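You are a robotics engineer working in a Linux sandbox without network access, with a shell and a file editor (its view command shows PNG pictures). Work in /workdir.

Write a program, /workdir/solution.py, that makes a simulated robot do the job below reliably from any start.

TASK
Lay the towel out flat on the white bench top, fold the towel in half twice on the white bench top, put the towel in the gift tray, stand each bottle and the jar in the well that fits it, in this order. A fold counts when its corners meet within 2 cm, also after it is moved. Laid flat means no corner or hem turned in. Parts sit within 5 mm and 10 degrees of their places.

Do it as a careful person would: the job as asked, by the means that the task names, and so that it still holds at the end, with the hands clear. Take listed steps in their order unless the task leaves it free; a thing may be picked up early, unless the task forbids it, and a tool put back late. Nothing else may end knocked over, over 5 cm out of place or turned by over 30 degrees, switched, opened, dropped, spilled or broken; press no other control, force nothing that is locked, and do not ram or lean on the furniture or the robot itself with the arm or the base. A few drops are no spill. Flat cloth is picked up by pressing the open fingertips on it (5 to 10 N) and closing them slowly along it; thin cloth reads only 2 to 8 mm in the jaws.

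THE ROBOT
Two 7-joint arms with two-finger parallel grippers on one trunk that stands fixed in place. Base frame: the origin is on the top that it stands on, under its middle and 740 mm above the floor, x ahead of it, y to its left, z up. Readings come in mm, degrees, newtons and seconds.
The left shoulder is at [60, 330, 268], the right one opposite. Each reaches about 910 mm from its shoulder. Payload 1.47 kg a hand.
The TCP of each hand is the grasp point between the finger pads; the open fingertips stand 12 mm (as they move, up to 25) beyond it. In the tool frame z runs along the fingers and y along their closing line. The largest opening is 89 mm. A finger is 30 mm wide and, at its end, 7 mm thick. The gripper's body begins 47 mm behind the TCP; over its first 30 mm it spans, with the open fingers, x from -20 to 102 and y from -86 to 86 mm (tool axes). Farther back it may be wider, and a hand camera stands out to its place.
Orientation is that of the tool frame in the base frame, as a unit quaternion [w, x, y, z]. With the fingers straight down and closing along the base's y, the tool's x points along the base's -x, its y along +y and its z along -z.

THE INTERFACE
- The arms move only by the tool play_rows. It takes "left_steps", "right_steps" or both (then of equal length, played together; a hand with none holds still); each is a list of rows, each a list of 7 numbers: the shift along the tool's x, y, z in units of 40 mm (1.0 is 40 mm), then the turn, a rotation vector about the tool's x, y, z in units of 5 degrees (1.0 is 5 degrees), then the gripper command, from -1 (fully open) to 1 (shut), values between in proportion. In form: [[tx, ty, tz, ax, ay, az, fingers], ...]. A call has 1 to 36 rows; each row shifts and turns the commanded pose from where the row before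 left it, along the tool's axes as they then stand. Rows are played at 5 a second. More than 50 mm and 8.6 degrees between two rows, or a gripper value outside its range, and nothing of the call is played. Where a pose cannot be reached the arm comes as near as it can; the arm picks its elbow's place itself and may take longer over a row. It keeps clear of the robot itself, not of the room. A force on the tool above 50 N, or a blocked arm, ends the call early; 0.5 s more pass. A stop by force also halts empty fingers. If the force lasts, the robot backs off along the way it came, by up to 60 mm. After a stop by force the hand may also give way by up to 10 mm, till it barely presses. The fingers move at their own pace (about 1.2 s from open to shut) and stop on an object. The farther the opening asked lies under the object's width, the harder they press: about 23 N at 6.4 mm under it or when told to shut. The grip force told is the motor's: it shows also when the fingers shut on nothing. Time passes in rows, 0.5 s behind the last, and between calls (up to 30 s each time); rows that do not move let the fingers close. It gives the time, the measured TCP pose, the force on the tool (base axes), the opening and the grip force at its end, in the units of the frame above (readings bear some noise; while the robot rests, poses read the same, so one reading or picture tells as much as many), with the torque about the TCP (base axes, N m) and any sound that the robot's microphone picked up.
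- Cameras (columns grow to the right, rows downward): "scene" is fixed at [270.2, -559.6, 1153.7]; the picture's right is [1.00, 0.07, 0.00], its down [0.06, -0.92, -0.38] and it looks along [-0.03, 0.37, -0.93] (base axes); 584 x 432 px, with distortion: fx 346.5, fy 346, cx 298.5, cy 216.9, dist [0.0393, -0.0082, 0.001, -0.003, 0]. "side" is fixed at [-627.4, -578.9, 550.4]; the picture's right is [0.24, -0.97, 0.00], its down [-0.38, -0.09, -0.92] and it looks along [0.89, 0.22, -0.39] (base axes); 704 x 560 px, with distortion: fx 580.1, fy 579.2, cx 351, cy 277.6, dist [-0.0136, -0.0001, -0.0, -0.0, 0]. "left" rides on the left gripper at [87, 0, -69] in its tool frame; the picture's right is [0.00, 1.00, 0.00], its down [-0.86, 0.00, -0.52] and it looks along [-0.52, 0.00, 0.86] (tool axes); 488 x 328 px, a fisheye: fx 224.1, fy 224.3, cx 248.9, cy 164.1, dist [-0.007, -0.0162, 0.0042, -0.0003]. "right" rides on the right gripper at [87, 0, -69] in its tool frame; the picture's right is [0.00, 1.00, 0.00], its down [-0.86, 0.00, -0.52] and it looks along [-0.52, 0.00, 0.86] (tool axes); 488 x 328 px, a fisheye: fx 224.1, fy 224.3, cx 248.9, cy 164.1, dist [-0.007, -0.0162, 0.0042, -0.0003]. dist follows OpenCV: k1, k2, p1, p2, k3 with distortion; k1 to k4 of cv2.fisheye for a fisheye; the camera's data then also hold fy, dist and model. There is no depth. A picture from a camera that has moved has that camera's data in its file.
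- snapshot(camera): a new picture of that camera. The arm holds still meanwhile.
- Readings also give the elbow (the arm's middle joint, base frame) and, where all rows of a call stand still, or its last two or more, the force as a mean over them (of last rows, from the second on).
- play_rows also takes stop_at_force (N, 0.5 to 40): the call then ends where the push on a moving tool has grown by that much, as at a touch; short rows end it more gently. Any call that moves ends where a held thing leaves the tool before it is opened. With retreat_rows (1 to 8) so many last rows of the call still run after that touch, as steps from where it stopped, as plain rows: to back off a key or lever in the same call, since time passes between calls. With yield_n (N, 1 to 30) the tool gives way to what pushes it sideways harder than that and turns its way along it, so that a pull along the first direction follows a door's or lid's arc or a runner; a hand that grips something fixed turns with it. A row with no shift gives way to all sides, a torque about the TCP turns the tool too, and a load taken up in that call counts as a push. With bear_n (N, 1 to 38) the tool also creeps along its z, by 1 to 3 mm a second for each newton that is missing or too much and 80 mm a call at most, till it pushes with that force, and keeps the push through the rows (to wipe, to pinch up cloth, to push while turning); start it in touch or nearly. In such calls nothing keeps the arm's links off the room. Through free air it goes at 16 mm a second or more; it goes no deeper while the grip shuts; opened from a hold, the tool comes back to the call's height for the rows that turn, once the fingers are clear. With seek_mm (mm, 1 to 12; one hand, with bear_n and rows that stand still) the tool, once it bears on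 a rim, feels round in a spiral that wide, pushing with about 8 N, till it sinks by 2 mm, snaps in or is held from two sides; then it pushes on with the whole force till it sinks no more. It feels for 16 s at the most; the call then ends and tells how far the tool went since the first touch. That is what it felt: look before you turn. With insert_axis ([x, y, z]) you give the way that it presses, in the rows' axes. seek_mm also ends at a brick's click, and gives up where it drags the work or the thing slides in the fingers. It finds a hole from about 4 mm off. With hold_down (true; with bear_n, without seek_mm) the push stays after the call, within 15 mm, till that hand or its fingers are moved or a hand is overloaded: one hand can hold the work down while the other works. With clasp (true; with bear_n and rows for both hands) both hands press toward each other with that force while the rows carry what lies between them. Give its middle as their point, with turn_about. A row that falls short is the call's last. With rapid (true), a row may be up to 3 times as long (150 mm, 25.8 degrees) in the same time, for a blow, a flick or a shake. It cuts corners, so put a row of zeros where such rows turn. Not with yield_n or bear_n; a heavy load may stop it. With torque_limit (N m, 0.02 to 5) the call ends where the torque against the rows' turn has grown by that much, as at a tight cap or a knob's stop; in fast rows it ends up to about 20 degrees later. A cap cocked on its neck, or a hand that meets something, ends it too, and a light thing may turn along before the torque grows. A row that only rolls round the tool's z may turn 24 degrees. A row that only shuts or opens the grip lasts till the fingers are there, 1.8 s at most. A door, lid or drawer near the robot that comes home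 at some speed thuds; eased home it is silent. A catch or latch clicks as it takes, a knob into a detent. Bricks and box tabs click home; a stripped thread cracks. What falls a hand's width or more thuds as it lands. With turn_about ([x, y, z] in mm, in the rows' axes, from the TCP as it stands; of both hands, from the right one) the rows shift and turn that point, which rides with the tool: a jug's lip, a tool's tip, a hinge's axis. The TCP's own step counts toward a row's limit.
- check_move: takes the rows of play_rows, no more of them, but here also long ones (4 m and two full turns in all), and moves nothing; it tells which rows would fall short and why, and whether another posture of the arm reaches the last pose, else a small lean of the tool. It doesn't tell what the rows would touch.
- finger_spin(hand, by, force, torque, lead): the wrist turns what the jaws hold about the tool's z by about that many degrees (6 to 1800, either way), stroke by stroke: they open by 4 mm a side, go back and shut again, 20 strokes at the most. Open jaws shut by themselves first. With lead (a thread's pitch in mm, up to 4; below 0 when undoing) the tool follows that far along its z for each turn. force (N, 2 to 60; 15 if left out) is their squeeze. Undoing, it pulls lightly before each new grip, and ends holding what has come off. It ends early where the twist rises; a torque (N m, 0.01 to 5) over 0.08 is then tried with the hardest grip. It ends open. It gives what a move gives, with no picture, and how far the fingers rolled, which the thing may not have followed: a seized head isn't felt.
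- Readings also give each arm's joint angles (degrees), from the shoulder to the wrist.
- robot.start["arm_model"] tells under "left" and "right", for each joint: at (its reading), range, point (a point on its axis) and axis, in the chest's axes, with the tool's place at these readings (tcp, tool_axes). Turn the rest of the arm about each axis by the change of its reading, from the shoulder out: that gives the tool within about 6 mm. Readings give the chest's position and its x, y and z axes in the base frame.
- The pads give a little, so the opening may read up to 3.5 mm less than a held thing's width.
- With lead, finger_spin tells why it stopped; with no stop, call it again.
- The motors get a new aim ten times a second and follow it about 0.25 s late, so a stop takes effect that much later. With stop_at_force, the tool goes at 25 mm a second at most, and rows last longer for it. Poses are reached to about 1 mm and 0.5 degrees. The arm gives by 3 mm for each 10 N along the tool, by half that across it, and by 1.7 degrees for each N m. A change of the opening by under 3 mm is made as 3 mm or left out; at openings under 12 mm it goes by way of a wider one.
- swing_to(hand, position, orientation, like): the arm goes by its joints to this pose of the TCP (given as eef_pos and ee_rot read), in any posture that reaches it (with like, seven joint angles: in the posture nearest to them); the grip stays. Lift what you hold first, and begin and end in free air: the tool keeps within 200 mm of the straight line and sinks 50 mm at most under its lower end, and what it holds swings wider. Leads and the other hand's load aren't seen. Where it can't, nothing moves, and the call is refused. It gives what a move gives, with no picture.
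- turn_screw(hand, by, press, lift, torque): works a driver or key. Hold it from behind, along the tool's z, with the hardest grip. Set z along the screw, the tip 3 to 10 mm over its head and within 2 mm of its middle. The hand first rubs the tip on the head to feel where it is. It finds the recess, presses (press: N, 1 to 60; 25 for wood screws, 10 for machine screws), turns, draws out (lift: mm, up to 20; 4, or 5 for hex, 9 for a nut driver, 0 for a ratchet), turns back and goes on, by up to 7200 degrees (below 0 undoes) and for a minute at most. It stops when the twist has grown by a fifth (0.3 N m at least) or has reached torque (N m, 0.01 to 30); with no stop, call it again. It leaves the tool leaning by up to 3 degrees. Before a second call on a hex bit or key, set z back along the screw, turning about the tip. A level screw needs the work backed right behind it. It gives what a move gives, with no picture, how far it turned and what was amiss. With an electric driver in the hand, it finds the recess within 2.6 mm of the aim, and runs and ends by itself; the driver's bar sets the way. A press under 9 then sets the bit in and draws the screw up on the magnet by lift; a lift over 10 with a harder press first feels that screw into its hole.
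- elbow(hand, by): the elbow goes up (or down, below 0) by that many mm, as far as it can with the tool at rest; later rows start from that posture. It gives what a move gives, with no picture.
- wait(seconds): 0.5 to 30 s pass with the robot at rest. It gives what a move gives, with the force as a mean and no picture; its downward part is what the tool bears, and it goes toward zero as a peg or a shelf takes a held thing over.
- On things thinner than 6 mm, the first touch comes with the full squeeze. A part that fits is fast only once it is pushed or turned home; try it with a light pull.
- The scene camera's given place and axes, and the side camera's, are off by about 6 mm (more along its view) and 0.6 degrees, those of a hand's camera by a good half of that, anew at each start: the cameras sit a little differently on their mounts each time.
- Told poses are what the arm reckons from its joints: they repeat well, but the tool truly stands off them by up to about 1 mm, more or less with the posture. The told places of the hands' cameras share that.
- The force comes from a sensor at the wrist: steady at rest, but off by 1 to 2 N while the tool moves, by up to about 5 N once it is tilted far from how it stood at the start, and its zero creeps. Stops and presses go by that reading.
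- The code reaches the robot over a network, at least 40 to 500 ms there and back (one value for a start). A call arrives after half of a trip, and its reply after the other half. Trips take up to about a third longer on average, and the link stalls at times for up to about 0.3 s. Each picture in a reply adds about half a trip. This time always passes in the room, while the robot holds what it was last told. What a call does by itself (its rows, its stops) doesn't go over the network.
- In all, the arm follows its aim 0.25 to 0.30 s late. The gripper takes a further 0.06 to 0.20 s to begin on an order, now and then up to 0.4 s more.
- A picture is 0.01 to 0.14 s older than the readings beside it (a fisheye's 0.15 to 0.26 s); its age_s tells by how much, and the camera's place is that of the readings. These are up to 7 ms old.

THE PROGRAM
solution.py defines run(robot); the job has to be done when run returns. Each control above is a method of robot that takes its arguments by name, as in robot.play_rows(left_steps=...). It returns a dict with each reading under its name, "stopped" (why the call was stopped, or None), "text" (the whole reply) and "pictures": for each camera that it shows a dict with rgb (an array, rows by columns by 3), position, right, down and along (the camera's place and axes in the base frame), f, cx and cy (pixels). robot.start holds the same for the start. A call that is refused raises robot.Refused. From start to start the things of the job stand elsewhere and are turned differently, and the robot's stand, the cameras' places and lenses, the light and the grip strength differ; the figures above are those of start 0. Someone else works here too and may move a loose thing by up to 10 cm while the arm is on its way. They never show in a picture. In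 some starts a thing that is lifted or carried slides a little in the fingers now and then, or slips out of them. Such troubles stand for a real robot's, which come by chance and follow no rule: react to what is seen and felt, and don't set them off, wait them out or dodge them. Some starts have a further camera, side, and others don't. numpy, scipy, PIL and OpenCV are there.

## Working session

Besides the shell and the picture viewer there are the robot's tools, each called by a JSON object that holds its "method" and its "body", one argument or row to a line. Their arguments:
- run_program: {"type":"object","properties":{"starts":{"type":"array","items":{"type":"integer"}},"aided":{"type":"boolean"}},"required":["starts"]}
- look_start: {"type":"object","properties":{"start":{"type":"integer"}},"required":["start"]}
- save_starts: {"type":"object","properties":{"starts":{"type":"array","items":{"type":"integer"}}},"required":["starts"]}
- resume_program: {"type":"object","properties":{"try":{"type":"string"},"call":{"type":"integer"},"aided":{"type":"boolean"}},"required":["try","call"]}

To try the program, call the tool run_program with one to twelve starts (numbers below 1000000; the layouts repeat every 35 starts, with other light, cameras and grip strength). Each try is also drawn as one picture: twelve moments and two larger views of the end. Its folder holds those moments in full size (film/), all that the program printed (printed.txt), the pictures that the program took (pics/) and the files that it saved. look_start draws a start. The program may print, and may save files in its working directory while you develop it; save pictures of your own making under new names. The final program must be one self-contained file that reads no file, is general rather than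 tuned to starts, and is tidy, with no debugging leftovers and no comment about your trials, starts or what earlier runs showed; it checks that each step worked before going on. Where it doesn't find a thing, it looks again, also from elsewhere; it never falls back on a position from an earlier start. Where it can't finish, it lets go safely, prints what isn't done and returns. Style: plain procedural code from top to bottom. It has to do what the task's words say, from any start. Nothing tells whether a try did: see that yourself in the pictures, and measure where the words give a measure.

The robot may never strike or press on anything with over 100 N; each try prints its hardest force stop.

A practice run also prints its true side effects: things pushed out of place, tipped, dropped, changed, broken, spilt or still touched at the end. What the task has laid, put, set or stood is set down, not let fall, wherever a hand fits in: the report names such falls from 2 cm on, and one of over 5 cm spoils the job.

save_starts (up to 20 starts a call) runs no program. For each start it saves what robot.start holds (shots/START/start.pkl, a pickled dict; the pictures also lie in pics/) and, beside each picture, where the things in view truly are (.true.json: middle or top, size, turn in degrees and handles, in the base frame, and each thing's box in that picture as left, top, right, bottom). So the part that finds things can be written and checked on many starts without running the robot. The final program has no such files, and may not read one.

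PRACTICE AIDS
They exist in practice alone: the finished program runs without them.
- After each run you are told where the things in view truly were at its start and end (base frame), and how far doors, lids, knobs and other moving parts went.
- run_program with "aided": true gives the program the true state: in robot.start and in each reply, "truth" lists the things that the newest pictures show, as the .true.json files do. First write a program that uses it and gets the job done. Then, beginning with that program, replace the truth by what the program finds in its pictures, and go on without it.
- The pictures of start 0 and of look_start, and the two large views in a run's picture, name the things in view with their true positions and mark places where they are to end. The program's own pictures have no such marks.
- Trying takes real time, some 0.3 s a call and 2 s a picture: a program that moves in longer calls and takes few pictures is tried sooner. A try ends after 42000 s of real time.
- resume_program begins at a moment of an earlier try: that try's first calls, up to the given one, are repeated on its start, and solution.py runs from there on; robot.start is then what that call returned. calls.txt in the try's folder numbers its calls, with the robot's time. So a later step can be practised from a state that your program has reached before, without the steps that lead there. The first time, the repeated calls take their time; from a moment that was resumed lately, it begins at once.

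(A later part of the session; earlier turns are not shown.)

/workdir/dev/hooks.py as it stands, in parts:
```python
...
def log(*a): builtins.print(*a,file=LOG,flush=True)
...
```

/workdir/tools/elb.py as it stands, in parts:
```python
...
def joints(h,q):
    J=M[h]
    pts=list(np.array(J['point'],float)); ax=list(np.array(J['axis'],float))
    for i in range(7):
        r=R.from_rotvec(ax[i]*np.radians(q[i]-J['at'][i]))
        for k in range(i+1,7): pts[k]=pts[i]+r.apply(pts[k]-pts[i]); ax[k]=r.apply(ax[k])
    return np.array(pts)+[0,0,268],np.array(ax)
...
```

{"method": "run_program", "body": {
  "starts": [106,108,110,113,116,119,123,131],
  "aided": true
}}

```text
start 106: the program ran to its end; ended at 1008 s after 392 calls; force stops 0; side effects: none; picture: runs/106_start106/film.png
truly, at the start (base frame, mm): towel middle [343.0, 206.0, 21.0], its own corners [[339.0, 125.0, 3.0], [431.0, 224.0, 3.0], [228.0, 314.0, 3.0], [323.0, 92.0, 18.0]], 30% lying open; white bench top top [320.0, -50.0, 0.0], turned -90.0 degrees; tray top [328.0, -400.0, 5.0], turned -90.0 degrees; round conditioner bottle middle [441.0, -579.0, 44.0], turned -88.0 degrees; small shampoo bottle middle [271.0, -600.0, 51.0], turned 162.0 degrees; small mask jar middle [68.0, -519.0, 23.0], turned 73.0 degrees
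truly, at the end (base frame, mm): towel middle [329.0, -400.0, 16.0], its own corners [[434.0, -340.0, 14.0], [432.0, -333.0, 10.0], [425.0, -333.0, 26.0], [434.0, -334.0, 19.0]], 26% lying open; white bench top top [320.0, -50.0, 0.0], turned -90.0 degrees; tray top [328.0, -400.0, 5.0], turned -90.0 degrees; round conditioner bottle middle [500.0, -334.0, 49.0], turned -148.0 degrees; small shampoo bottle middle [499.0, -395.0, 56.0], turned 89.0 degrees; small mask jar middle [500.0, -464.0, 28.0], turned 74.0 degrees; gift tray middle [360.0, -400.0, 13.0], turned -90.0 degrees
The hands could not be parked: an arm was stopped: a pose was out of reach

start 108: the program ran to its end; ended at 495 s after 264 calls; force stops 0; side effects: none; picture: runs/106_start108/film.png
truly, at the start (base frame, mm): towel middle [362.0, 227.0, 22.0], its own corners [[327.0, 157.0, 3.0], [436.0, 237.0, 3.0], [309.0, 350.0, 3.0], [362.0, 127.0, 31.0]], 26% lying open; white bench top top [320.0, -50.0, 0.0], turned -90.0 degrees; tray top [328.0, -400.0, 5.0], turned -90.0 degrees; round conditioner bottle middle [480.0, -643.0, 44.0], turned -29.0 degrees; small shampoo bottle middle [244.0, -614.0, 51.0], turned 88.0 degrees; small mask jar middle [76.0, -543.0, 23.0], turned 83.0 degrees
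truly, at the end (base frame, mm): towel middle [328.0, -400.0, 16.0], its own corners [[432.0, -339.0, 14.0], [434.0, -333.0, 8.0], [423.0, -337.0, 26.0], [433.0, -335.0, 24.0]], 26% lying open; white bench top top [320.0, -50.0, 0.0], turned -90.0 degrees; tray top [328.0, -400.0, 5.0], turned -90.0 degrees; round conditioner bottle middle [500.0, -334.0, 49.0], turned -89.0 degrees; small shampoo bottle middle [500.0, -393.0, 56.0], turned 91.0 degrees; small mask jar middle [500.0, -463.0, 28.0], turned 50.0 degrees; gift tray middle [360.0, -400.0, 13.0], turned -90.0 degrees

start 110: the program ran to its end; ended at 764 s after 375 calls; force stops 0; side effects: none; picture: runs/106_start110/film.png
truly, at the start (base frame, mm): towel middle [287.0, 369.0, 22.0], its own corners [[300.0, 303.0, 3.0], [367.0, 406.0, 3.0], [157.0, 461.0, 3.0], [290.0, 246.0, 22.0]], 29% lying open; white bench top top [320.0, 150.0, 0.0], turned -90.0 degrees; tray top [328.0, -200.0, 5.0], turned -90.0 degrees; round conditioner bottle middle [429.0, -357.0, 44.0], turned -66.0 degrees; small shampoo bottle middle [394.0, -431.0, 51.0], turned -5.0 degrees; small mask jar middle [273.0, -396.0, 23.0], turned 118.0 degrees; gift tray middle [360.0, -200.0, 13.0], turned -90.0 degrees
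truly, at the end (base frame, mm): towel middle [330.0, -201.0, 17.0], its own corners [[429.0, -133.0, 14.0], [428.0, -129.0, 8.0], [421.0, -136.0, 26.0], [432.0, -133.0, 23.0]], 26% lying open; white bench top top [320.0, 150.0, 0.0], turned -90.0 degrees; tray top [327.0, -202.0, 5.0], turned -90.0 degrees; round conditioner bottle middle [499.0, -135.0, 49.0], turned -5.0 degrees; small shampoo bottle middle [500.0, -195.0, 56.0], turned -90.0 degrees; small mask jar middle [498.0, -264.0, 28.0], turned 89.0 degrees

start 113: the program ran to its end; ended at 847 s after 422 calls; force stops 0; side effects: none; picture: runs/106_start113/film.png
truly, at the start (base frame, mm): towel middle [360.0, 309.0, 20.0], its own corners [[383.0, 256.0, 3.0], [437.0, 364.0, 3.0], [189.0, 365.0, 4.0], [379.0, 187.0, 10.0]], 33% lying open; white bench top top [320.0, 150.0, 0.0], turned -90.0 degrees; tray top [328.0, -200.0, 5.0], turned -90.0 degrees; round conditioner bottle middle [216.0, -357.0, 44.0], turned -5.0 degrees; small shampoo bottle middle [426.0, -423.0, 51.0], turned -136.0 degrees; small mask jar middle [330.0, -387.0, 23.0], turned -105.0 degrees; gift tray middle [360.0, -200.0, 13.0], turned -90.0 degrees
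truly, at the end (base frame, mm): towel middle [328.0, -200.0, 17.0], its own corners [[429.0, -129.0, 8.0], [429.0, -134.0, 14.0], [430.0, -135.0, 21.0], [419.0, -138.0, 33.0]], 26% lying open; white bench top top [320.0, 150.0, 0.0], turned -90.0 degrees; tray top [328.0, -201.0, 5.0], turned -90.0 degrees; round conditioner bottle middle [500.0, -135.0, 49.0], turned -79.0 degrees; small shampoo bottle middle [499.0, -195.0, 56.0], turned 91.0 degrees; small mask jar middle [500.0, -263.0, 28.0], turned -178.0 degrees

start 116: the program ran to its end; ended at 602 s after 271 calls; force stops 0; side effects: none; picture: runs/106_start116/film.png
truly, at the start (base frame, mm): towel middle [310.0, 239.0, 20.0], its own corners [[343.0, 174.0, 3.0], [371.0, 303.0, 3.0], [135.0, 247.0, 5.0], [367.0, 141.0, 28.0]], 32% lying open; white bench top top [320.0, 50.0, 0.0], turned -90.0 degrees; tray top [328.0, -300.0, 5.0], turned -90.0 degrees; round conditioner bottle middle [333.0, -504.0, 44.0], turned -27.0 degrees; small shampoo bottle middle [166.0, -488.0, 51.0], turned -117.0 degrees; small mask jar middle [202.0, -560.0, 23.0], turned -24.0 degrees; gift tray middle [360.0, -300.0, 13.0], turned -90.0 degrees
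truly, at the end (base frame, mm): towel middle [327.0, -299.0, 17.0], its own corners [[433.0, -240.0, 8.0], [433.0, -241.0, 14.0], [431.0, -238.0, 19.0], [421.0, -238.0, 27.0]], 25% lying open; white bench top top [320.0, 50.0, 0.0], turned -90.0 degrees; tray top [328.0, -300.0, 5.0], turned -90.0 degrees; round conditioner bottle middle [499.0, -235.0, 49.0], turned -87.0 degrees; small shampoo bottle middle [501.0, -294.0, 56.0], turned -90.0 degrees; small mask jar middle [500.0, -364.0, 28.0], turned -54.0 degrees

start 119: the program ran to its end; ended at 580 s after 237 calls; force stops 0; side effects: none; picture: runs/106_start119/film.png
truly, at the start (base frame, mm): towel middle [343.0, 210.0, 21.0], its own corners [[333.0, 139.0, 3.0], [432.0, 218.0, 3.0], [242.0, 334.0, 3.0], [309.0, 98.0, 23.0]], 31% lying open; white bench top top [320.0, -50.0, 0.0], turned -90.0 degrees; tray top [328.0, -400.0, 5.0], turned -90.0 degrees; round conditioner bottle middle [67.0, -482.0, 44.0], turned 81.0 degrees; small shampoo bottle middle [397.0, -570.0, 51.0], turned 144.0 degrees; small mask jar middle [233.0, -616.0, 23.0], turned 25.0 degrees
truly, at the end (base frame, mm): towel middle [328.0, -399.0, 17.0], its own corners [[431.0, -336.0, 19.0], [419.0, -338.0, 26.0], [424.0, -321.0, 8.0], [430.0, -332.0, 13.0]], 27% lying open; white bench top top [320.0, -50.0, 0.0], turned -90.0 degrees; tray top [328.0, -400.0, 5.0], turned -90.0 degrees; round conditioner bottle middle [500.0, -334.0, 49.0], turned 81.0 degrees; small shampoo bottle middle [500.0, -393.0, 56.0], turned 90.0 degrees; small mask jar middle [500.0, -464.0, 28.0], turned -6.0 degrees; gift tray middle [360.0, -400.0, 13.0], turned -90.0 degrees

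start 123: the program ran to its end; ended at 477 s after 216 calls; force stops 0; side effects: none; picture: runs/106_start123/film.png
truly, at the start (base frame, mm): towel middle [321.0, -37.0, 22.0], its own corners [[316.0, -106.0, 3.0], [412.0, -27.0, 4.0], [231.0, 84.0, 3.0], [283.0, -158.0, 18.0]], 30% lying open; white bench top top [320.0, -250.0, 0.0], turned -90.0 degrees; tray top [328.0, -600.0, 5.0], turned -90.0 degrees; round conditioner bottle middle [378.0, -819.0, 44.0], turned -2.0 degrees; small shampoo bottle middle [271.0, -837.0, 51.0], turned -91.0 degrees; small mask jar middle [181.0, -782.0, 23.0], turned 159.0 degrees; gift tray middle [360.0, -600.0, 13.0], turned -90.0 degrees
truly, at the end (base frame, mm): towel middle [330.0, -599.0, 16.0], its own corners [[433.0, -532.0, 24.0], [422.0, -536.0, 27.0], [427.0, -527.0, 8.0], [430.0, -533.0, 17.0]], 26% lying open; white bench top top [320.0, -250.0, 0.0], turned -90.0 degrees; tray top [328.0, -601.0, 5.0], turned -90.0 degrees; round conditioner bottle middle [501.0, -535.0, 49.0], turned -47.0 degrees; small shampoo bottle middle [500.0, -594.0, 56.0], turned -91.0 degrees; small mask jar middle [501.0, -664.0, 28.0], turned 144.0 degrees; gift tray middle [360.0, -601.0, 13.0], turned -90.0 degrees

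start 131: the program ran to its end; ended at 567 s after 275 calls; force stops 0; side effects: none; picture: runs/106_start131/film.png
truly, at the start (base frame, mm): towel middle [188.0, 87.0, 20.0], its own corners [[190.0, 25.0, 3.0], [286.0, 105.0, 3.0], [106.0, 186.0, 3.0], [159.0, -34.0, 14.0]], 31% lying open; white bench top top [220.0, -150.0, 0.0], turned -90.0 degrees; tray top [228.0, -500.0, 5.0], turned -90.0 degrees; round conditioner bottle middle [358.0, -655.0, 44.0], turned -118.0 degrees; small shampoo bottle middle [235.0, -716.0, 51.0], turned -132.0 degrees; small mask jar middle [66.0, -685.0, 23.0], turned -108.0 degrees; gift tray middle [260.0, -500.0, 13.0], turned -90.0 degrees
truly, at the end (base frame, mm): towel middle [228.0, -500.0, 16.0], its own corners [[332.0, -436.0, 8.0], [332.0, -438.0, 13.0], [333.0, -438.0, 19.0], [320.0, -438.0, 31.0]], 26% lying open; white bench top top [220.0, -150.0, 0.0], turned -90.0 degrees; tray top [228.0, -500.0, 5.0], turned -90.0 degrees; round conditioner bottle middle [400.0, -433.0, 49.0], turned -163.0 degrees; small shampoo bottle middle [400.0, -493.0, 56.0], turned 90.0 degrees; small mask jar middle [400.0, -564.0, 28.0], turned -108.0 degrees; gift tray middle [260.0, -500.0, 13.0], turned -90.0 degrees
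```

```bash
cd /workdir; cat > tools/brief.sh <<'P'
#!/bin/bash
cd /workdir; for d in runs/$1_*; do echo "== $d spreads $(grep -c 'look area' $d/log.txt) wall $(grep -o "wall \[.*\]" $d/joints.txt | tr -d 'wal[],' | awk 'BEGIN{a=999}{if($1<a)a=$1;if($2<a)a=$2}END{print a}')"; grep -E "stagger|False|Trouble|Error|STOP|SHORT|ASIDE|DRAW|fetch|end None|WOUND|NOT reach" $d/log.txt | grep -vE "look area|raise Trouble" | sed 's/np.float64//g; s/, /,/g; s/; the commanded.*//; s/stopped in //' | cut -c1-${W:-130}; done
P
chmod +x tools/brief.sh; tools/brief.sh 106
```

```text
== runs/106_start106 spreads 12 wall 240
   SHORT [c36 81s] right hand out of reach,approached as far as the arm can: row 3 (row 3: the arm is stretched; short by 21.0 mm 
<run_path>.Trouble: an arm was stopped: a pose was out of reach
   SHORT [c38 84s] right hand out of reach,approached as far as the arm can: row 1 (row 1: the arm is stretched; short by 9.0 mm a
   SHORT [c39 85s] right hand out of reach,approached as far as the arm can: row 1 (row 1: the arm is stretched; short by 11.0 mm 
   STOP [c54 129s] row 15 (right hand): the held thing left the tool
[c112 296s] #8 stagger 4.6 ([[0,0,8],[-12,13,10],[3,10,18],[0,3,22]],18)
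[c137 361s] #12 stagger 21.7 ([[0,0,13],[-11,14,15],[3,0,24],[-1,-5,28]],21)
[c137 361s] PACK False 21
[c148 390s] fetch
   STOP [c170 453s] row 12 (right hand): the held thing left the tool
   STOP [c171 457s] row 3 (left hand): the held thing left the tool
   STOP [c172 459s] row 6 (left hand): the held thing left the tool
[c173 464s]  pinch False l [380,-15,56,21] gap 1.2/25N F[0,0,0] r [312,-177,56,114] gap 2.8/25N F[0,0,0]
[c274 775s] #25 stagger 4.3 ([[0,0,3],[11,1,8],[11,11,10],[5,12,20]],16)
[c299 840s] #29 stagger 8.0 ([[0,0,10],[2,-7,14],[2,-1,19],[-7,0,26]],11)
== runs/106_start108 spreads 4 wall 288
[c7 16s] STILL WOUND right [11.8,0.5,-36.2,106.0,13.8,80.0,-117.3]
[c112 262s] #9 stagger 5.7 ([[0,0,3],[3,-1,8],[10,9,17],[3,5,21]],13)
[c146 334s] #14 stagger 11.8 ([[0,0,8],[-2,-6,14],[-1,-2,24],[-11,-4,26]],12)
   STOP [c203 406s] row 17 (right hand): the held thing left the tool
[c205 413s] well jar False [499.6,-463.0,90.2] ([408.0,-543.0,23.0],80.0,0)
[c205 413s] seat jar False r [574,-396,93,-90] gap 39.3/0N F[0,1,0]
== runs/106_start110 spreads 10 wall 119
[c56 106s]  pinch False l [415,430,49,176] gap 0.0/18N F[0,0,0]
   STOP [c69 140s] row 1 (left hand): the held thing left the tool
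[c70 142s]  pinch False l [425,446,53,-16] gap 0.0/3N F[0,0,0] r [332,-21,53,2] gap 6.8/6N F[0,0,0]
[c246 558s] #15 stagger 7.0 ([[0,0,3],[7,2,7],[14,9,15],[2,7,20]],17)
[c267 604s] #18 stagger 11.1 ([[0,0,8],[0,-4,14],[3,-4,23],[-8,-7,26]],11)
== runs/106_start113 spreads 5 wall 111
[c142 351s] #9 stagger 3.4 ([[0,0,3],[1,0,9],[8,6,14],[1,4,29]],10)
[c163 402s] #12 stagger 11.4 ([[0,0,8],[0,-5,14],[1,-7,21],[-10,-10,33]],14)
   STOP [c264 570s] row 9 (right hand): the held thing left the tool
[c266 575s] well shampoo bottle False [499.3,-194.3,90.2] ([587.0,-387.0,13.0],-106.0,90)
[c266 575s] seat shampoo bottle False r [575,-258,118,90] gap 19.1/0N F[1,0,0]
[c290 619s] ASIDE shampoo bottle [329.5,-385.9,41.0,-116.7,65.0,0.0] ([321.0,-403.0,51.0],155.0,0)
   STOP [c310 651s] row 10 (right hand): the held thing left the tool
[c312 657s] well shampoo bottle False [499.3,-194.3,90.2] ([501.0,-375.0,13.0],-35.0,90)
[c312 657s] seat shampoo bottle False r [574,-130,118,-90] gap 18.9/0N F[0,0,0]
[c339 708s] ASIDE shampoo bottle [329.5,-385.9,61.0,-116.7,65.0,0.0] ([320.0,-403.0,51.0],152.0,0)
[c359 741s] well shampoo bottle False [499.3,-194.3,90.2] ([565.0,-114.0,53.0],91.0,13)
[c359 741s] seat shampoo bottle False r [574,-129,118,-90] gap 26.0/25N F[0,0,-1]
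[c364 755s] ASIDE shampoo bottle [329.5,-385.9,74.0,-11.7,0.0,0.0] ([307.0,-394.0,52.0],170.0,6)
   STOP [c382 781s] row 9 (right hand): the held thing left the tool
[c384 786s] well shampoo bottle False [499.3,-194.3,90.2] ([569.0,-342.0,51.0],90.0,0)
[c384 786s] seat shampoo bottle False r [574,-130,117,-90] gap 18.9/0N F[0,0,0]
== runs/106_start116 spreads 6 wall 231
[c17 35s] STILL WOUND right [-32.3,-1.2,50.7,117.4,-14.2,68.9,114.5]
   STOP [c35 67s] row 1 (left hand): the held thing left the tool
[c36 69s]  pinch False l [292,134,58,-19] gap 0.0/19N F[0,0,0]
[c139 363s] #11 stagger 5.4 ([[0,0,3],[5,7,6],[5,15,11],[-1,12,19]],16)
[c178 447s] STILL WOUND right [36.8,-0.4,-35.9,116.2,11.1,74.8,-137.2]
[c178 447s] #16 stagger 12.2 ([[0,0,8],[0,-1,14],[-2,2,19],[-12,2,27]],12)
[c268 596s] STILL WOUND right [-13.7,-1.9,33.5,118.6,-14.7,67.7,111.2]
== runs/106_start119 spreads 4 wall 366
[c101 303s] #8 stagger 5.8 ([[0,0,3],[7,-4,5],[9,2,9],[2,-3,19]],9)
[c126 368s] #12 stagger 15.1 ([[0,0,8],[6,-11,13],[6,-15,19],[-6,-17,26]],18)
[c203 514s] well shampoo bottle False [500.0,-394.3,89.8] ([572.0,-319.0,52.0],93.0,4)
[c203 514s] seat shampoo bottle False r [576,-331,118,-90] gap 25.2/24N F[0,0,0]
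   STOP [c204 514s] row 5 (right hand): the held thing left the tool
[c205 521s] ASIDE shampoo bottle [330.0,-584.9,74.0,-43.4,0.0,0.0] ([575.0,-319.0,51.0],90.0,0)
== runs/106_start123 spreads 4 wall 493
   STOP [c61 156s] row 18 (left hand): the held thing left the tool
[c103 270s] #8 stagger 4.7 ([[0,0,3],[3,2,11],[6,12,18],[-2,8,22]],13)
[c129 337s] #12 stagger 9.4 ([[0,0,8],[3,-6,17],[5,-5,24],[-5,-9,27]],11)
== runs/106_start131 spreads 4 wall 393
[c115 293s] #9 stagger 8.9 ([[0,0,3],[0,6,8],[6,12,12],[-6,11,26]],13)
[c153 373s] #13 stagger 10.8 ([[0,0,8],[0,-2,13],[1,-2,19],[-12,-2,31]],13)
   STOP [c222 479s] row 21 (right hand): the held thing left the tool
[c224 485s] well shampoo bottle False [399.8,-493.5,90.0] ([477.0,-525.0,51.0],-91.0,1)
[c224 485s] seat shampoo bottle False r [475,-430,118,-90] gap 18.8/0N F[0,0,-1]
[c243 512s] well shampoo bottle False [399.8,-493.5,90.0] ([476.0,-429.0,74.0],-91.0,1)
[c243 512s] seat shampoo bottle False r [476,-429,118,-90] gap 25.1/16N F[0,0,-1]
[c246 521s] ASIDE shampoo bottle [479.7,-279.4,74.0,6.9,0.0,0.0] ([480.0,-278.0,51.0],6.0,0)
```

```bash
cd /workdir && wc -l src/*.py && cat dev/mk.sh
```

```text
   81 src/p0_head.py
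  282 src/p1_motion.py
   91 src/p2_vision.py
  132 src/p3_towel_vision.py
  203 src/p4_things.py
  346 src/p5_flatten.py
  124 src/p6_fold.py
  211 src/p7_packet.py
  413 src/p8_containers.py
   43 src/p9_run.py
 1926 total
#!/bin/bash
cd /workdir; python3 - "$@" <<'P'
import sys,ast
s='\n\n\n'.join(open(f).read().strip('\n') for f in sys.argv[1:])+'\n'
ast.parse(s); open('solution.py','w').write(s)
P
```

```bash
cd /workdir && cat src/p0_head.py src/p1_motion.py src/p9_run.py
```

```text
"""Lay a towel out flat, fold it twice, put it in the gift tray and stand two bottles and a jar in their wells.

Lengths are in mm and angles in degrees, in the base frame. A hand's pose is (x, y, z, yaw, pitch, roll): with pitch and
roll at zero the fingers point down and the tool's x, the side of its camera, points along yaw.
"""
import itertools

import cv2
import numpy as np
from scipy.ndimage import gaussian_filter1d, maximum_filter1d, median_filter
from scipy.optimize import least_squares
from scipy.spatial.distance import pdist
from scipy.spatial.transform import Rotation

HANDS = ("left", "right")
OTHER = {"left": "right", "right": "left"}
SIDE = {"left": 1, "right": -1}
SHOULDER = {"left": np.array([60.0, 330.0, 268.0]), "right": np.array([60.0, -330.0, 268.0])}
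CAMERA_ON_TOOL = np.array([87.0, 0.0, -69.0])
WIDEST = 88.8
# Balls (x, y, z, radius in the tool frame) that enclose the fingers, the body, the wrist and the camera.
HAND_BALLS = np.array([[0, 22, 0, 24], [0, -22, 0, 24], [0, 42, -60, 40], [0, -42, -60, 40], [0, 0, -115, 56],
                       [0, 0, -175, 52], [0, 0, -245, 62], [87, 0, -69, 33], [62, 0, -112, 25]], float)

BENCH_SIZE = (800.0, 1280.0)
BENCH_FROM_TRAY = (-40.0, 350.0)
BACK_WALL, END_WALL = 420.0, -790.0     # from the bench's middle to the walls behind it and at its right end
TRAY_SHAPE = (350.0, 205.0, 1.0)
TRAY_HEIGHT, TRAY_FLOOR = 26.0, 5.0
TRAY_SIDE, RIM_INSIDE = 102.5, 96.5     # across the tray, from its middle to its rim's outer and inner faces
BAY_ALONG, BAY_END = -32.0, 105.0       # along the tray, from its middle to the towel bay's middle and far end
WELLS_ALONG, WELL_PLAY = 140.0, 2.0
# Shapes are (length, width, corner radius). The skirt is the cap's height and colour its colour; shade weighs red,
# green and blue so that the body stands out; grip is the height at which the TCP takes the container.
CONTAINERS = {
    "conditioner bottle": {"body": (32, 32, 16), "cap": (24, 24, 12), "height": 88, "skirt": 16, "grip": 56,
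                           "colour": "teal", "shade": (0.4, 0, -1.4)},
    "jar": {"body": (46, 46, 23), "cap": (46, 46, 23), "height": 46, "skirt": 12, "grip": 49,
            "colour": "teal", "shade": (0, 1, 0)},
    "shampoo bottle": {"body": (38, 26, 3), "cap": (36, 24, 9), "height": 102, "skirt": 18, "grip": 74,
                       "colour": "purple", "shade": (-1, 0, 0)}}
TOWEL_LONG, TOWEL_SHORT = 440.0, 272.0
TOWEL_DIAGONAL = float(np.hypot(TOWEL_LONG, TOWEL_SHORT))

# What the program knows so far: the robot, its newest readings, the openings asked for and the places found.
known = {}


class Trouble(Exception):
    """A step that cannot be done."""


# ---------------------------------------------------------------- plane geometry

def wrap(angle):
    return (angle + 180) % 360 - 180


def unit(v):
    return v / (np.linalg.norm(v) + 1e-9)


def heading(v):
    return float(np.degrees(np.arctan2(v[1], v[0])))


def direction(angle):
    return np.array([np.cos(np.radians(angle)), np.sin(np.radians(angle))])


def to_base(frame, along, across):
    """A point given in a frame (x, y, angle), in the base frame."""
    return np.asarray(frame[:2]) + np.multiply.outer(along, direction(frame[2])) \
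        + np.multiply.outer(across, direction(frame[2] + 90))


def to_frame(frame, points):
    d = np.asarray(points)[..., :2] - frame[:2]
    return d @ direction(frame[2]), d @ direction(frame[2] + 90)


# ---------------------------------------------------------------- moving the arms

def tool_axes(angles):
    yaw, pitch, roll = np.moveaxis(np.asarray(angles, float), -1, 0)
    return Rotation.from_euler("ZYX", np.stack([yaw, -pitch, roll + 180], -1), degrees=True).as_matrix()


def bearing(hand, point):
    return heading(np.asarray(point[:2]) - SHOULDER[hand][:2])


def unwound(hand, point, yaw):
    """The value of this yaw that the wrist reaches without passing its end stop."""
    return bearing(hand, point) + wrap(yaw - bearing(hand, point))


def pose_of(hand):
    reading = known["reading"]
    w, x, y, z = reading[hand + "_ee_rot"]
    yaw, pitch, roll = Rotation.from_quat([x, y, z, w]).as_euler("ZYX", degrees=True)
    point = reading[hand + "_eef_pos"]
    by_joints = bearing(hand, point) + SIDE[hand] * reading[hand + "_joint angles"][6]
    return np.array([*point, by_joints + wrap(yaw - by_joints), -pitch, wrap(roll - 180)])


def gap_of(hand):
    return known["reading"][hand + "_finger_gap"]


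def force_on(hand):
    reading = known["reading"]
    return np.array(reading.get(hand + "_mean force", reading[hand + "_contact_force"]))


def pose(point, z, yaw, pitch=0.0, roll=0.0):
    return np.array([point[0], point[1], z, yaw, pitch, roll], float)


def at_height(p, z):
    return np.array([p[0], p[1], z, *p[3:]])


def balls_at(poses):
    poses = np.atleast_2d(poses)
    return poses[:, None, :3] + np.einsum("nij,bj->nbi", tool_axes(poses[:, 3:]), HAND_BALLS[:, :3])


def arm_balls(hand, poses):
    """The centres of the hand's balls, followed by four along the forearm with the elbow up."""
    balls = balls_at(poses)
    wrist = balls[:, 6] - SHOULDER[hand]
    outward = wrist * [1, 1, 0] / np.linalg.norm(wrist[:, :2], axis=1, keepdims=True)
    wrist = wrist - 76 * outward
    length = np.linalg.norm(wrist, axis=1, keepdims=True)
    rise = np.arcsin(wrist[:, 2:] / length) + np.arccos(np.clip((length - 34670 / length) / 595, -1, 1))
    elbow = 298 * (np.cos(rise) * outward + np.sin(rise) * [0, 0, 1])
    forearm = SHOULDER[hand] + elbow[:, None] + np.linspace(0, 1, 4)[:, None] * (wrist - elbow)[:, None]
    return np.concatenate([balls, forearm], axis=1)


def hand_clearance(left_poses, right_poses):
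    radii = np.concatenate([HAND_BALLS[:, 3], np.full(4, 62.0)])
    apart = np.linalg.norm(arm_balls("left", left_poses)[:, :, None] - arm_balls("right", right_poses)[:, None], axis=-1)
    return (apart - radii[:, None] - radii).min()


def reach_margin(hand, poses):
    """How far these poses are inside the arm's reach and the wrist's range.

    Fingers that point away from the shoulder swing the elbow aside, and there is less room for that toward the mast.
    """
    poses = np.atleast_2d(poses)
    fingers = tool_axes(poses[:, 3:])[:, :, 2]
    flange = poses[:, :3] - 246.6 * fingers - SHOULDER[hand]
    along = (flange * fingers).sum(1)
    wrist = np.hypot(along, np.linalg.norm(flange - along[:, None] * fingers, axis=1) - 76)
    outward = np.degrees(np.arctan2(flange[:, 1], flange[:, 0]))
    away, aside = ((fingers[:, :2] * direction(outward + turn).T).sum(1) for turn in (0, -90 * SIDE[hand]))
    return min((645 - wrist).min(), 3 * (wrist - 134).min(), (np.hypot(flange[:, 0], flange[:, 1]) - 140).min(),
               3 * (168 - abs(poses[:, 3] - outward)).min(), 300 * (0.35 + np.clip(aside, 0, 0.3) - away).min())


def wall_distance(points):
    """How far points are from the nearer of the walls behind the bench and at its right end, once these are known."""
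    if "bench" not in known:
        return np.full(np.shape(points)[:-1], np.inf)
    along, across = to_frame(known["bench"], points)
    return np.minimum(BACK_WALL - along, across - END_WALL)


def room_margin(hand, poses):
    """How far the hand stays from the mast, the two arms' columns and the walls, and the elbow from the walls."""
    arm, radii = arm_balls(hand, poses), HAND_BALLS[:, 3]
    balls, elbow = arm[:, :len(radii)], arm[:, len(radii)]
    margins = [np.hypot(balls[..., 0], balls[..., 1]) - 70 - radii, wall_distance(balls) - radii, wall_distance(elbow) - 90]
    for column in HANDS:
        thickness = np.where(balls[..., 2] < 130, 65, 75 if column == hand else 115)
        margins.append(np.linalg.norm(balls[..., :2] - SHOULDER[column][:2], axis=-1) - thickness - radii)
    return min(margin.min() for margin in margins)


def in_rows(ways, step=45.0, turn=8.0):
    """Cut each hand's list of poses into rows of limited length; the hands pass their poses together."""
    count = max(len(way) for way in ways.values())
    ways = {hand: list(way) + [way[-1]] * (count - len(way)) for hand, way in ways.items()}
    rows = {hand: [] for hand in ways}
    for k in range(1, count):
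        legs = {hand: way[k] - way[k - 1] for hand, way in ways.items()}
        n = max(int(np.ceil(max(np.linalg.norm(leg[:3]) / step, np.linalg.norm(leg[3:]) / turn, 1)))
                for leg in legs.values())
        for hand, leg in legs.items():
            rows[hand] += [ways[hand][k - 1] + leg * (i + 1) / n for i in range(n)]
    return {hand: np.array(r) for hand, r in rows.items()}


def with_start(start, ways):
    return {hand: [start[hand], *way] for hand, way in ways.items()}


def way_margin(ways):
    """The least margin along planned ways: to the limits of reach, to the room and to the other hand, parked or not."""
    rows = in_rows({hand: [way[0], *way] for hand, way in ways.items()}, 60, 15)
    margin = min(min(reach_margin(hand, r), room_margin(hand, r)) for hand, r in rows.items())
    return min(margin, hand_clearance(*(rows[hand] if hand in rows else parked(hand) for hand in HANDS)) - 15)


def as_steps(hand, poses, gaps):
    poses = np.vstack([pose_of(hand), poses])
    axes = tool_axes(poses[:, 3:])
    shifts = np.einsum("nji,nj->ni", axes[:-1], np.diff(poses[:, :3], axis=0)) / 40
    turns = Rotation.from_matrix(axes[:-1].transpose(0, 2, 1) @ axes[1:]).as_rotvec(degrees=True) / 5
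    return np.column_stack([shifts, turns, np.clip(1 - 2 * np.asarray(gaps) / WIDEST, -1, 1)]).tolist()


def reachable(hand, poses):
    """Whether the robot itself finds that the hand can go through these poses from where it is."""
    rows = in_rows({hand: [pose_of(hand), *poses]}, 200, 40)[hand]
    steps = as_steps(hand, rows, np.full(len(rows), known["gap"][hand]))
    return "every row is in reach" in known["robot"].check_move(**{hand + "_steps": steps})["text"]


def play(rows, gaps=None, **options):
    """Play up to 36 poses for each hand, with an opening for each. Returns why it stopped early, or None."""
    count = len(next(iter(rows.values())))
    left, right = (rows.get(hand, pose_of(hand)) for hand in HANDS)
    if hand_clearance(left, right) < min(5, hand_clearance(pose_of("left"), pose_of("right")) - 2):
        raise Trouble("the hands would meet")
    gaps = {hand: np.broadcast_to((gaps or {}).get(hand, known["gap"][hand]), count) for hand in rows}
    steps = {hand + "_steps": as_steps(hand, rows[hand], gaps[hand]) for hand in rows}
    known["reading"] = known["robot"].play_rows(**steps, **options)
    known["gap"].update({hand: g[-1] for hand, g in gaps.items()})
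    fell_short = "out of reach" in known["reading"]["text"]
    return known["reading"]["stopped"] or ("a pose was out of reach" if fell_short else None)


def let_slip(stopped):
    return stopped is not None and "left the tool" in stopped


def elbow_swing(hand, rows):
    """For an arm that stands by a wall or ends near its column, how much turning has moved its elbow by each row."""
    poses = np.vstack([pose_of(hand), rows])
    turning = abs(np.diff(poses[:, 3])) + abs(np.diff([bearing(hand, p) for p in poses]))
    cramped = wall_distance(SHOULDER[hand]) < 380 or np.linalg.norm(rows[-1, :2] - SHOULDER[hand][:2]) < 270
    return np.cumsum(turning) * cramped


def keep_elbow_in(hand):
    """Raise an elbow that has swung far aside or toward a wall."""
    reading, plain = known["reading"], arm_balls(hand, pose_of(hand))[0, len(HAND_BALLS)]
    near_wall = wall_distance(reading[hand + "_elbow"]) < min(150, wall_distance(plain) - 20)
    if near_wall or abs(reading[hand + "_joint angles"][2]) > 28 and pose_of(hand)[2] > 120:
        known["reading"] = known["robot"].elbow(hand=hand, by=200)


def move(ways, gaps=None, step=45.0, **options):
    """Move each hand in straight lines through its list of poses. Returns why it stopped early, or None."""
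    rows = in_rows({hand: [pose_of(hand), *way] for hand, way in ways.items()}, step)
    while len(next(iter(rows.values()))):
        swings = {hand: elbow_swing(hand, r)[:36] for hand, r in rows.items()}
        count = max(1, min((swing < 60).sum() for swing in swings.values()))
        stopped = play({hand: r[:count] for hand, r in rows.items()}, gaps, **options)
        if stopped:
            return stopped
        for hand in rows:
            if swings[hand][count - 1] > 15:
                keep_elbow_in(hand)
        rows = {hand: r[count:] for hand, r in rows.items()}
    return None


def go(ways, gaps=None, step=45.0):
    """Move through free air to the end, even if the fingers feel something leave them."""
    stopped = move(ways, gaps, step)
    for _ in range(3):
        if let_slip(stopped):
            stopped = move({hand: rest_of(way, pose_of(hand)) for hand, way in ways.items()}, gaps, step)
    if stopped:
        raise Trouble("an arm was stopped: " + stopped)


def rest_of(way, now):
    """The poses of a way that still lie ahead."""
    for k in range(1, len(way)):
        a, b = way[k - 1][:3], way[k][:3]
        if np.linalg.norm(now[:3] - a) + np.linalg.norm(b - now[:3]) < np.linalg.norm(b - a) + 3:
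            return way[k:]
    return way


def set_fingers(gaps, rows=3):
    play({hand: np.tile(pose_of(hand), (rows, 1)) for hand in gaps},
         {hand: np.linspace(known["gap"][hand], gap, rows + 1)[1:] for hand, gap in gaps.items()})


def off_the_wall(p):
    """A pose, moved toward the bench's front if the hand would be too near to the wall behind it."""
    if "bench" not in known:
        return p
    excess = (to_frame(known["bench"], balls_at(p))[0] + HAND_BALLS[:, 3]).max() - BACK_WALL + 10
    return pose(p[:2] - max(excess, 0) * direction(known["bench"][2]), *p[2:])


def way_between(hand, start, goal, height):
    """Up to a safe height, across, clear of the arm's own column and of the wall, and down to the goal."""
    if np.allclose(start, goal, atol=3):
        return [goal]
    column = SHOULDER[hand][:2]
    first, last = at_height(start, max(start[2], height)), at_height(goal, max(goal[2], height))
    middle = (first + last) / 2
    least = min(300, (np.linalg.norm(first[:2] - column) + np.linalg.norm(last[:2] - column)) / 2 + 40)
    if np.linalg.norm(middle[:2] - column) < least - 45:
        middle[:2] = column + least * direction((bearing(hand, first) + bearing(hand, last)) / 2)
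    straight = [*np.linspace(first, middle, 5)[1:], *np.linspace(middle, last, 5)[1:-1]]
    bent = [off_the_wall(p) for p in straight]
    return [first, *([middle] if np.allclose(straight, bent) else bent), last, goal]


def parked(hand):
    """A pose as far out to the hand's own side as the walls allow, or close in while these are not known."""
    if hand not in known["places"]:
        poses = [pose(SHOULDER[hand][:2] + radius * direction(turn * SIDE[hand]), 380, yaw * SIDE[hand])
                 for turn, radius, yaw in ((45, 290, 0), (20, 260, -20), (0, 215, -75), (-25, 230, -75))]
        if "bench" not in known:
            return poses[-1]
        known["places"][hand] = max(poses, key=lambda p: min(room_margin(hand, p), 15))
    return known["places"][hand]


def unwind(hand):
    """Bring an empty arm whose first and third joints have wound up against each other back to its plain posture."""
    if abs(known["reading"][hand + "_joint angles"][2]) < 30:
        return
    if pose_of(hand)[2] < 220:
        go({hand: [at_height(pose_of(hand), 230)]})
    reading, here = known["reading"], pose_of(hand)
    joints, outward = reading[hand + "_joint angles"], bearing(hand, here)
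    plain = [-SIDE[hand] * outward, joints[1] * np.cos(np.radians(joints[2])), 0, joints[3], 0, joints[5],
             SIDE[hand] * (here[3] - outward)]
    try:
        known["reading"] = known["robot"].swing_to(hand=hand, position=list(reading[hand + "_eef_pos"]),
                                                   orientation=list(reading[hand + "_ee_rot"]), like=list(map(float, plain)))
    except known["robot"].Refused:
        pass


def travel(goals, gaps=None, height=170.0):
    """Bring the hands to their goals, or else aside, over everything on the bench and clear of each other."""
    start = {hand: pose_of(hand) for hand in HANDS}
    end = {hand: goals.get(hand, parked(hand)) for hand in HANDS}
    stops = [dict(zip(HANDS, pair)) for pair in itertools.product(*((end[h], parked(h), start[h]) for h in HANDS))]
    needed = min(15, *(hand_clearance(stop["left"], stop["right"]) - 1 for stop in (start, end)))
    best = (-np.inf, None)
    for between in itertools.chain(*(itertools.permutations(stops[1:-1], n) for n in range(3))):
        route = [start, *between, end]
        legs = [{hand: way_between(hand, a[hand], b[hand], height) for hand in HANDS} for a, b in zip(route, route[1:])]
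        best = max(best, (min(hand_clearance(*in_rows(with_start(a, leg)).values()) for a, leg in zip(route, legs)), legs),
                   key=lambda entry: entry[0])
        if best[0] >= needed:
            break
    for leg in best[1]:
        go(leg, gaps)
# ---------------------------------------------------------------- the job

def withdraw():
    """Set down whatever the hands still hold, and park them."""
    for hand in HANDS:
        if gap_of(hand) > known["gap"][hand] + 1.2:
            move({hand: [at_height(pose_of(hand), TOUCH_Z + 8)]}, step=10, stop_at_force=4)
            set_fingers({hand: min(gap_of(hand) + 30, WIDEST)}, 4)
        move({hand: [at_height(pose_of(hand), max(pose_of(hand)[2], 170))]}, step=25)
    travel({})


def see_through(step, tries):
    """Repeat a step until it has worked, clearing the hands after any trouble. Returns what went wrong last, or None."""
    for _ in range(tries):
        try:
            if step():
                return None
            problem = "it did not come out right"
        except (Trouble, known["robot"].Refused) as trouble:
            problem = str(trouble)
            clear_hands()
    return problem


def clear_hands():
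    try:
        withdraw()
    except (Trouble, known["robot"].Refused) as trouble:
        print("The hands could not be parked:", trouble)


def run(robot):
    known.clear()
    known.update(robot=robot, reading=robot.start, gap=dict.fromkeys(HANDS, WIDEST), places={}, mount={}, containers={})
    steps = [("finding the tray", survey, 2), ("folding the towel into the tray", pack_towel, 6),
             ("standing the bottles and the jar in their wells", stand_containers, 3)]
    for k, (name, step, tries) in enumerate(steps):
        problem = see_through(step, tries)
        if problem:
            print(f"Not done: {'; '.join(later[0] for later in steps[k:])} ({problem}).")
            break
    clear_hands()
```

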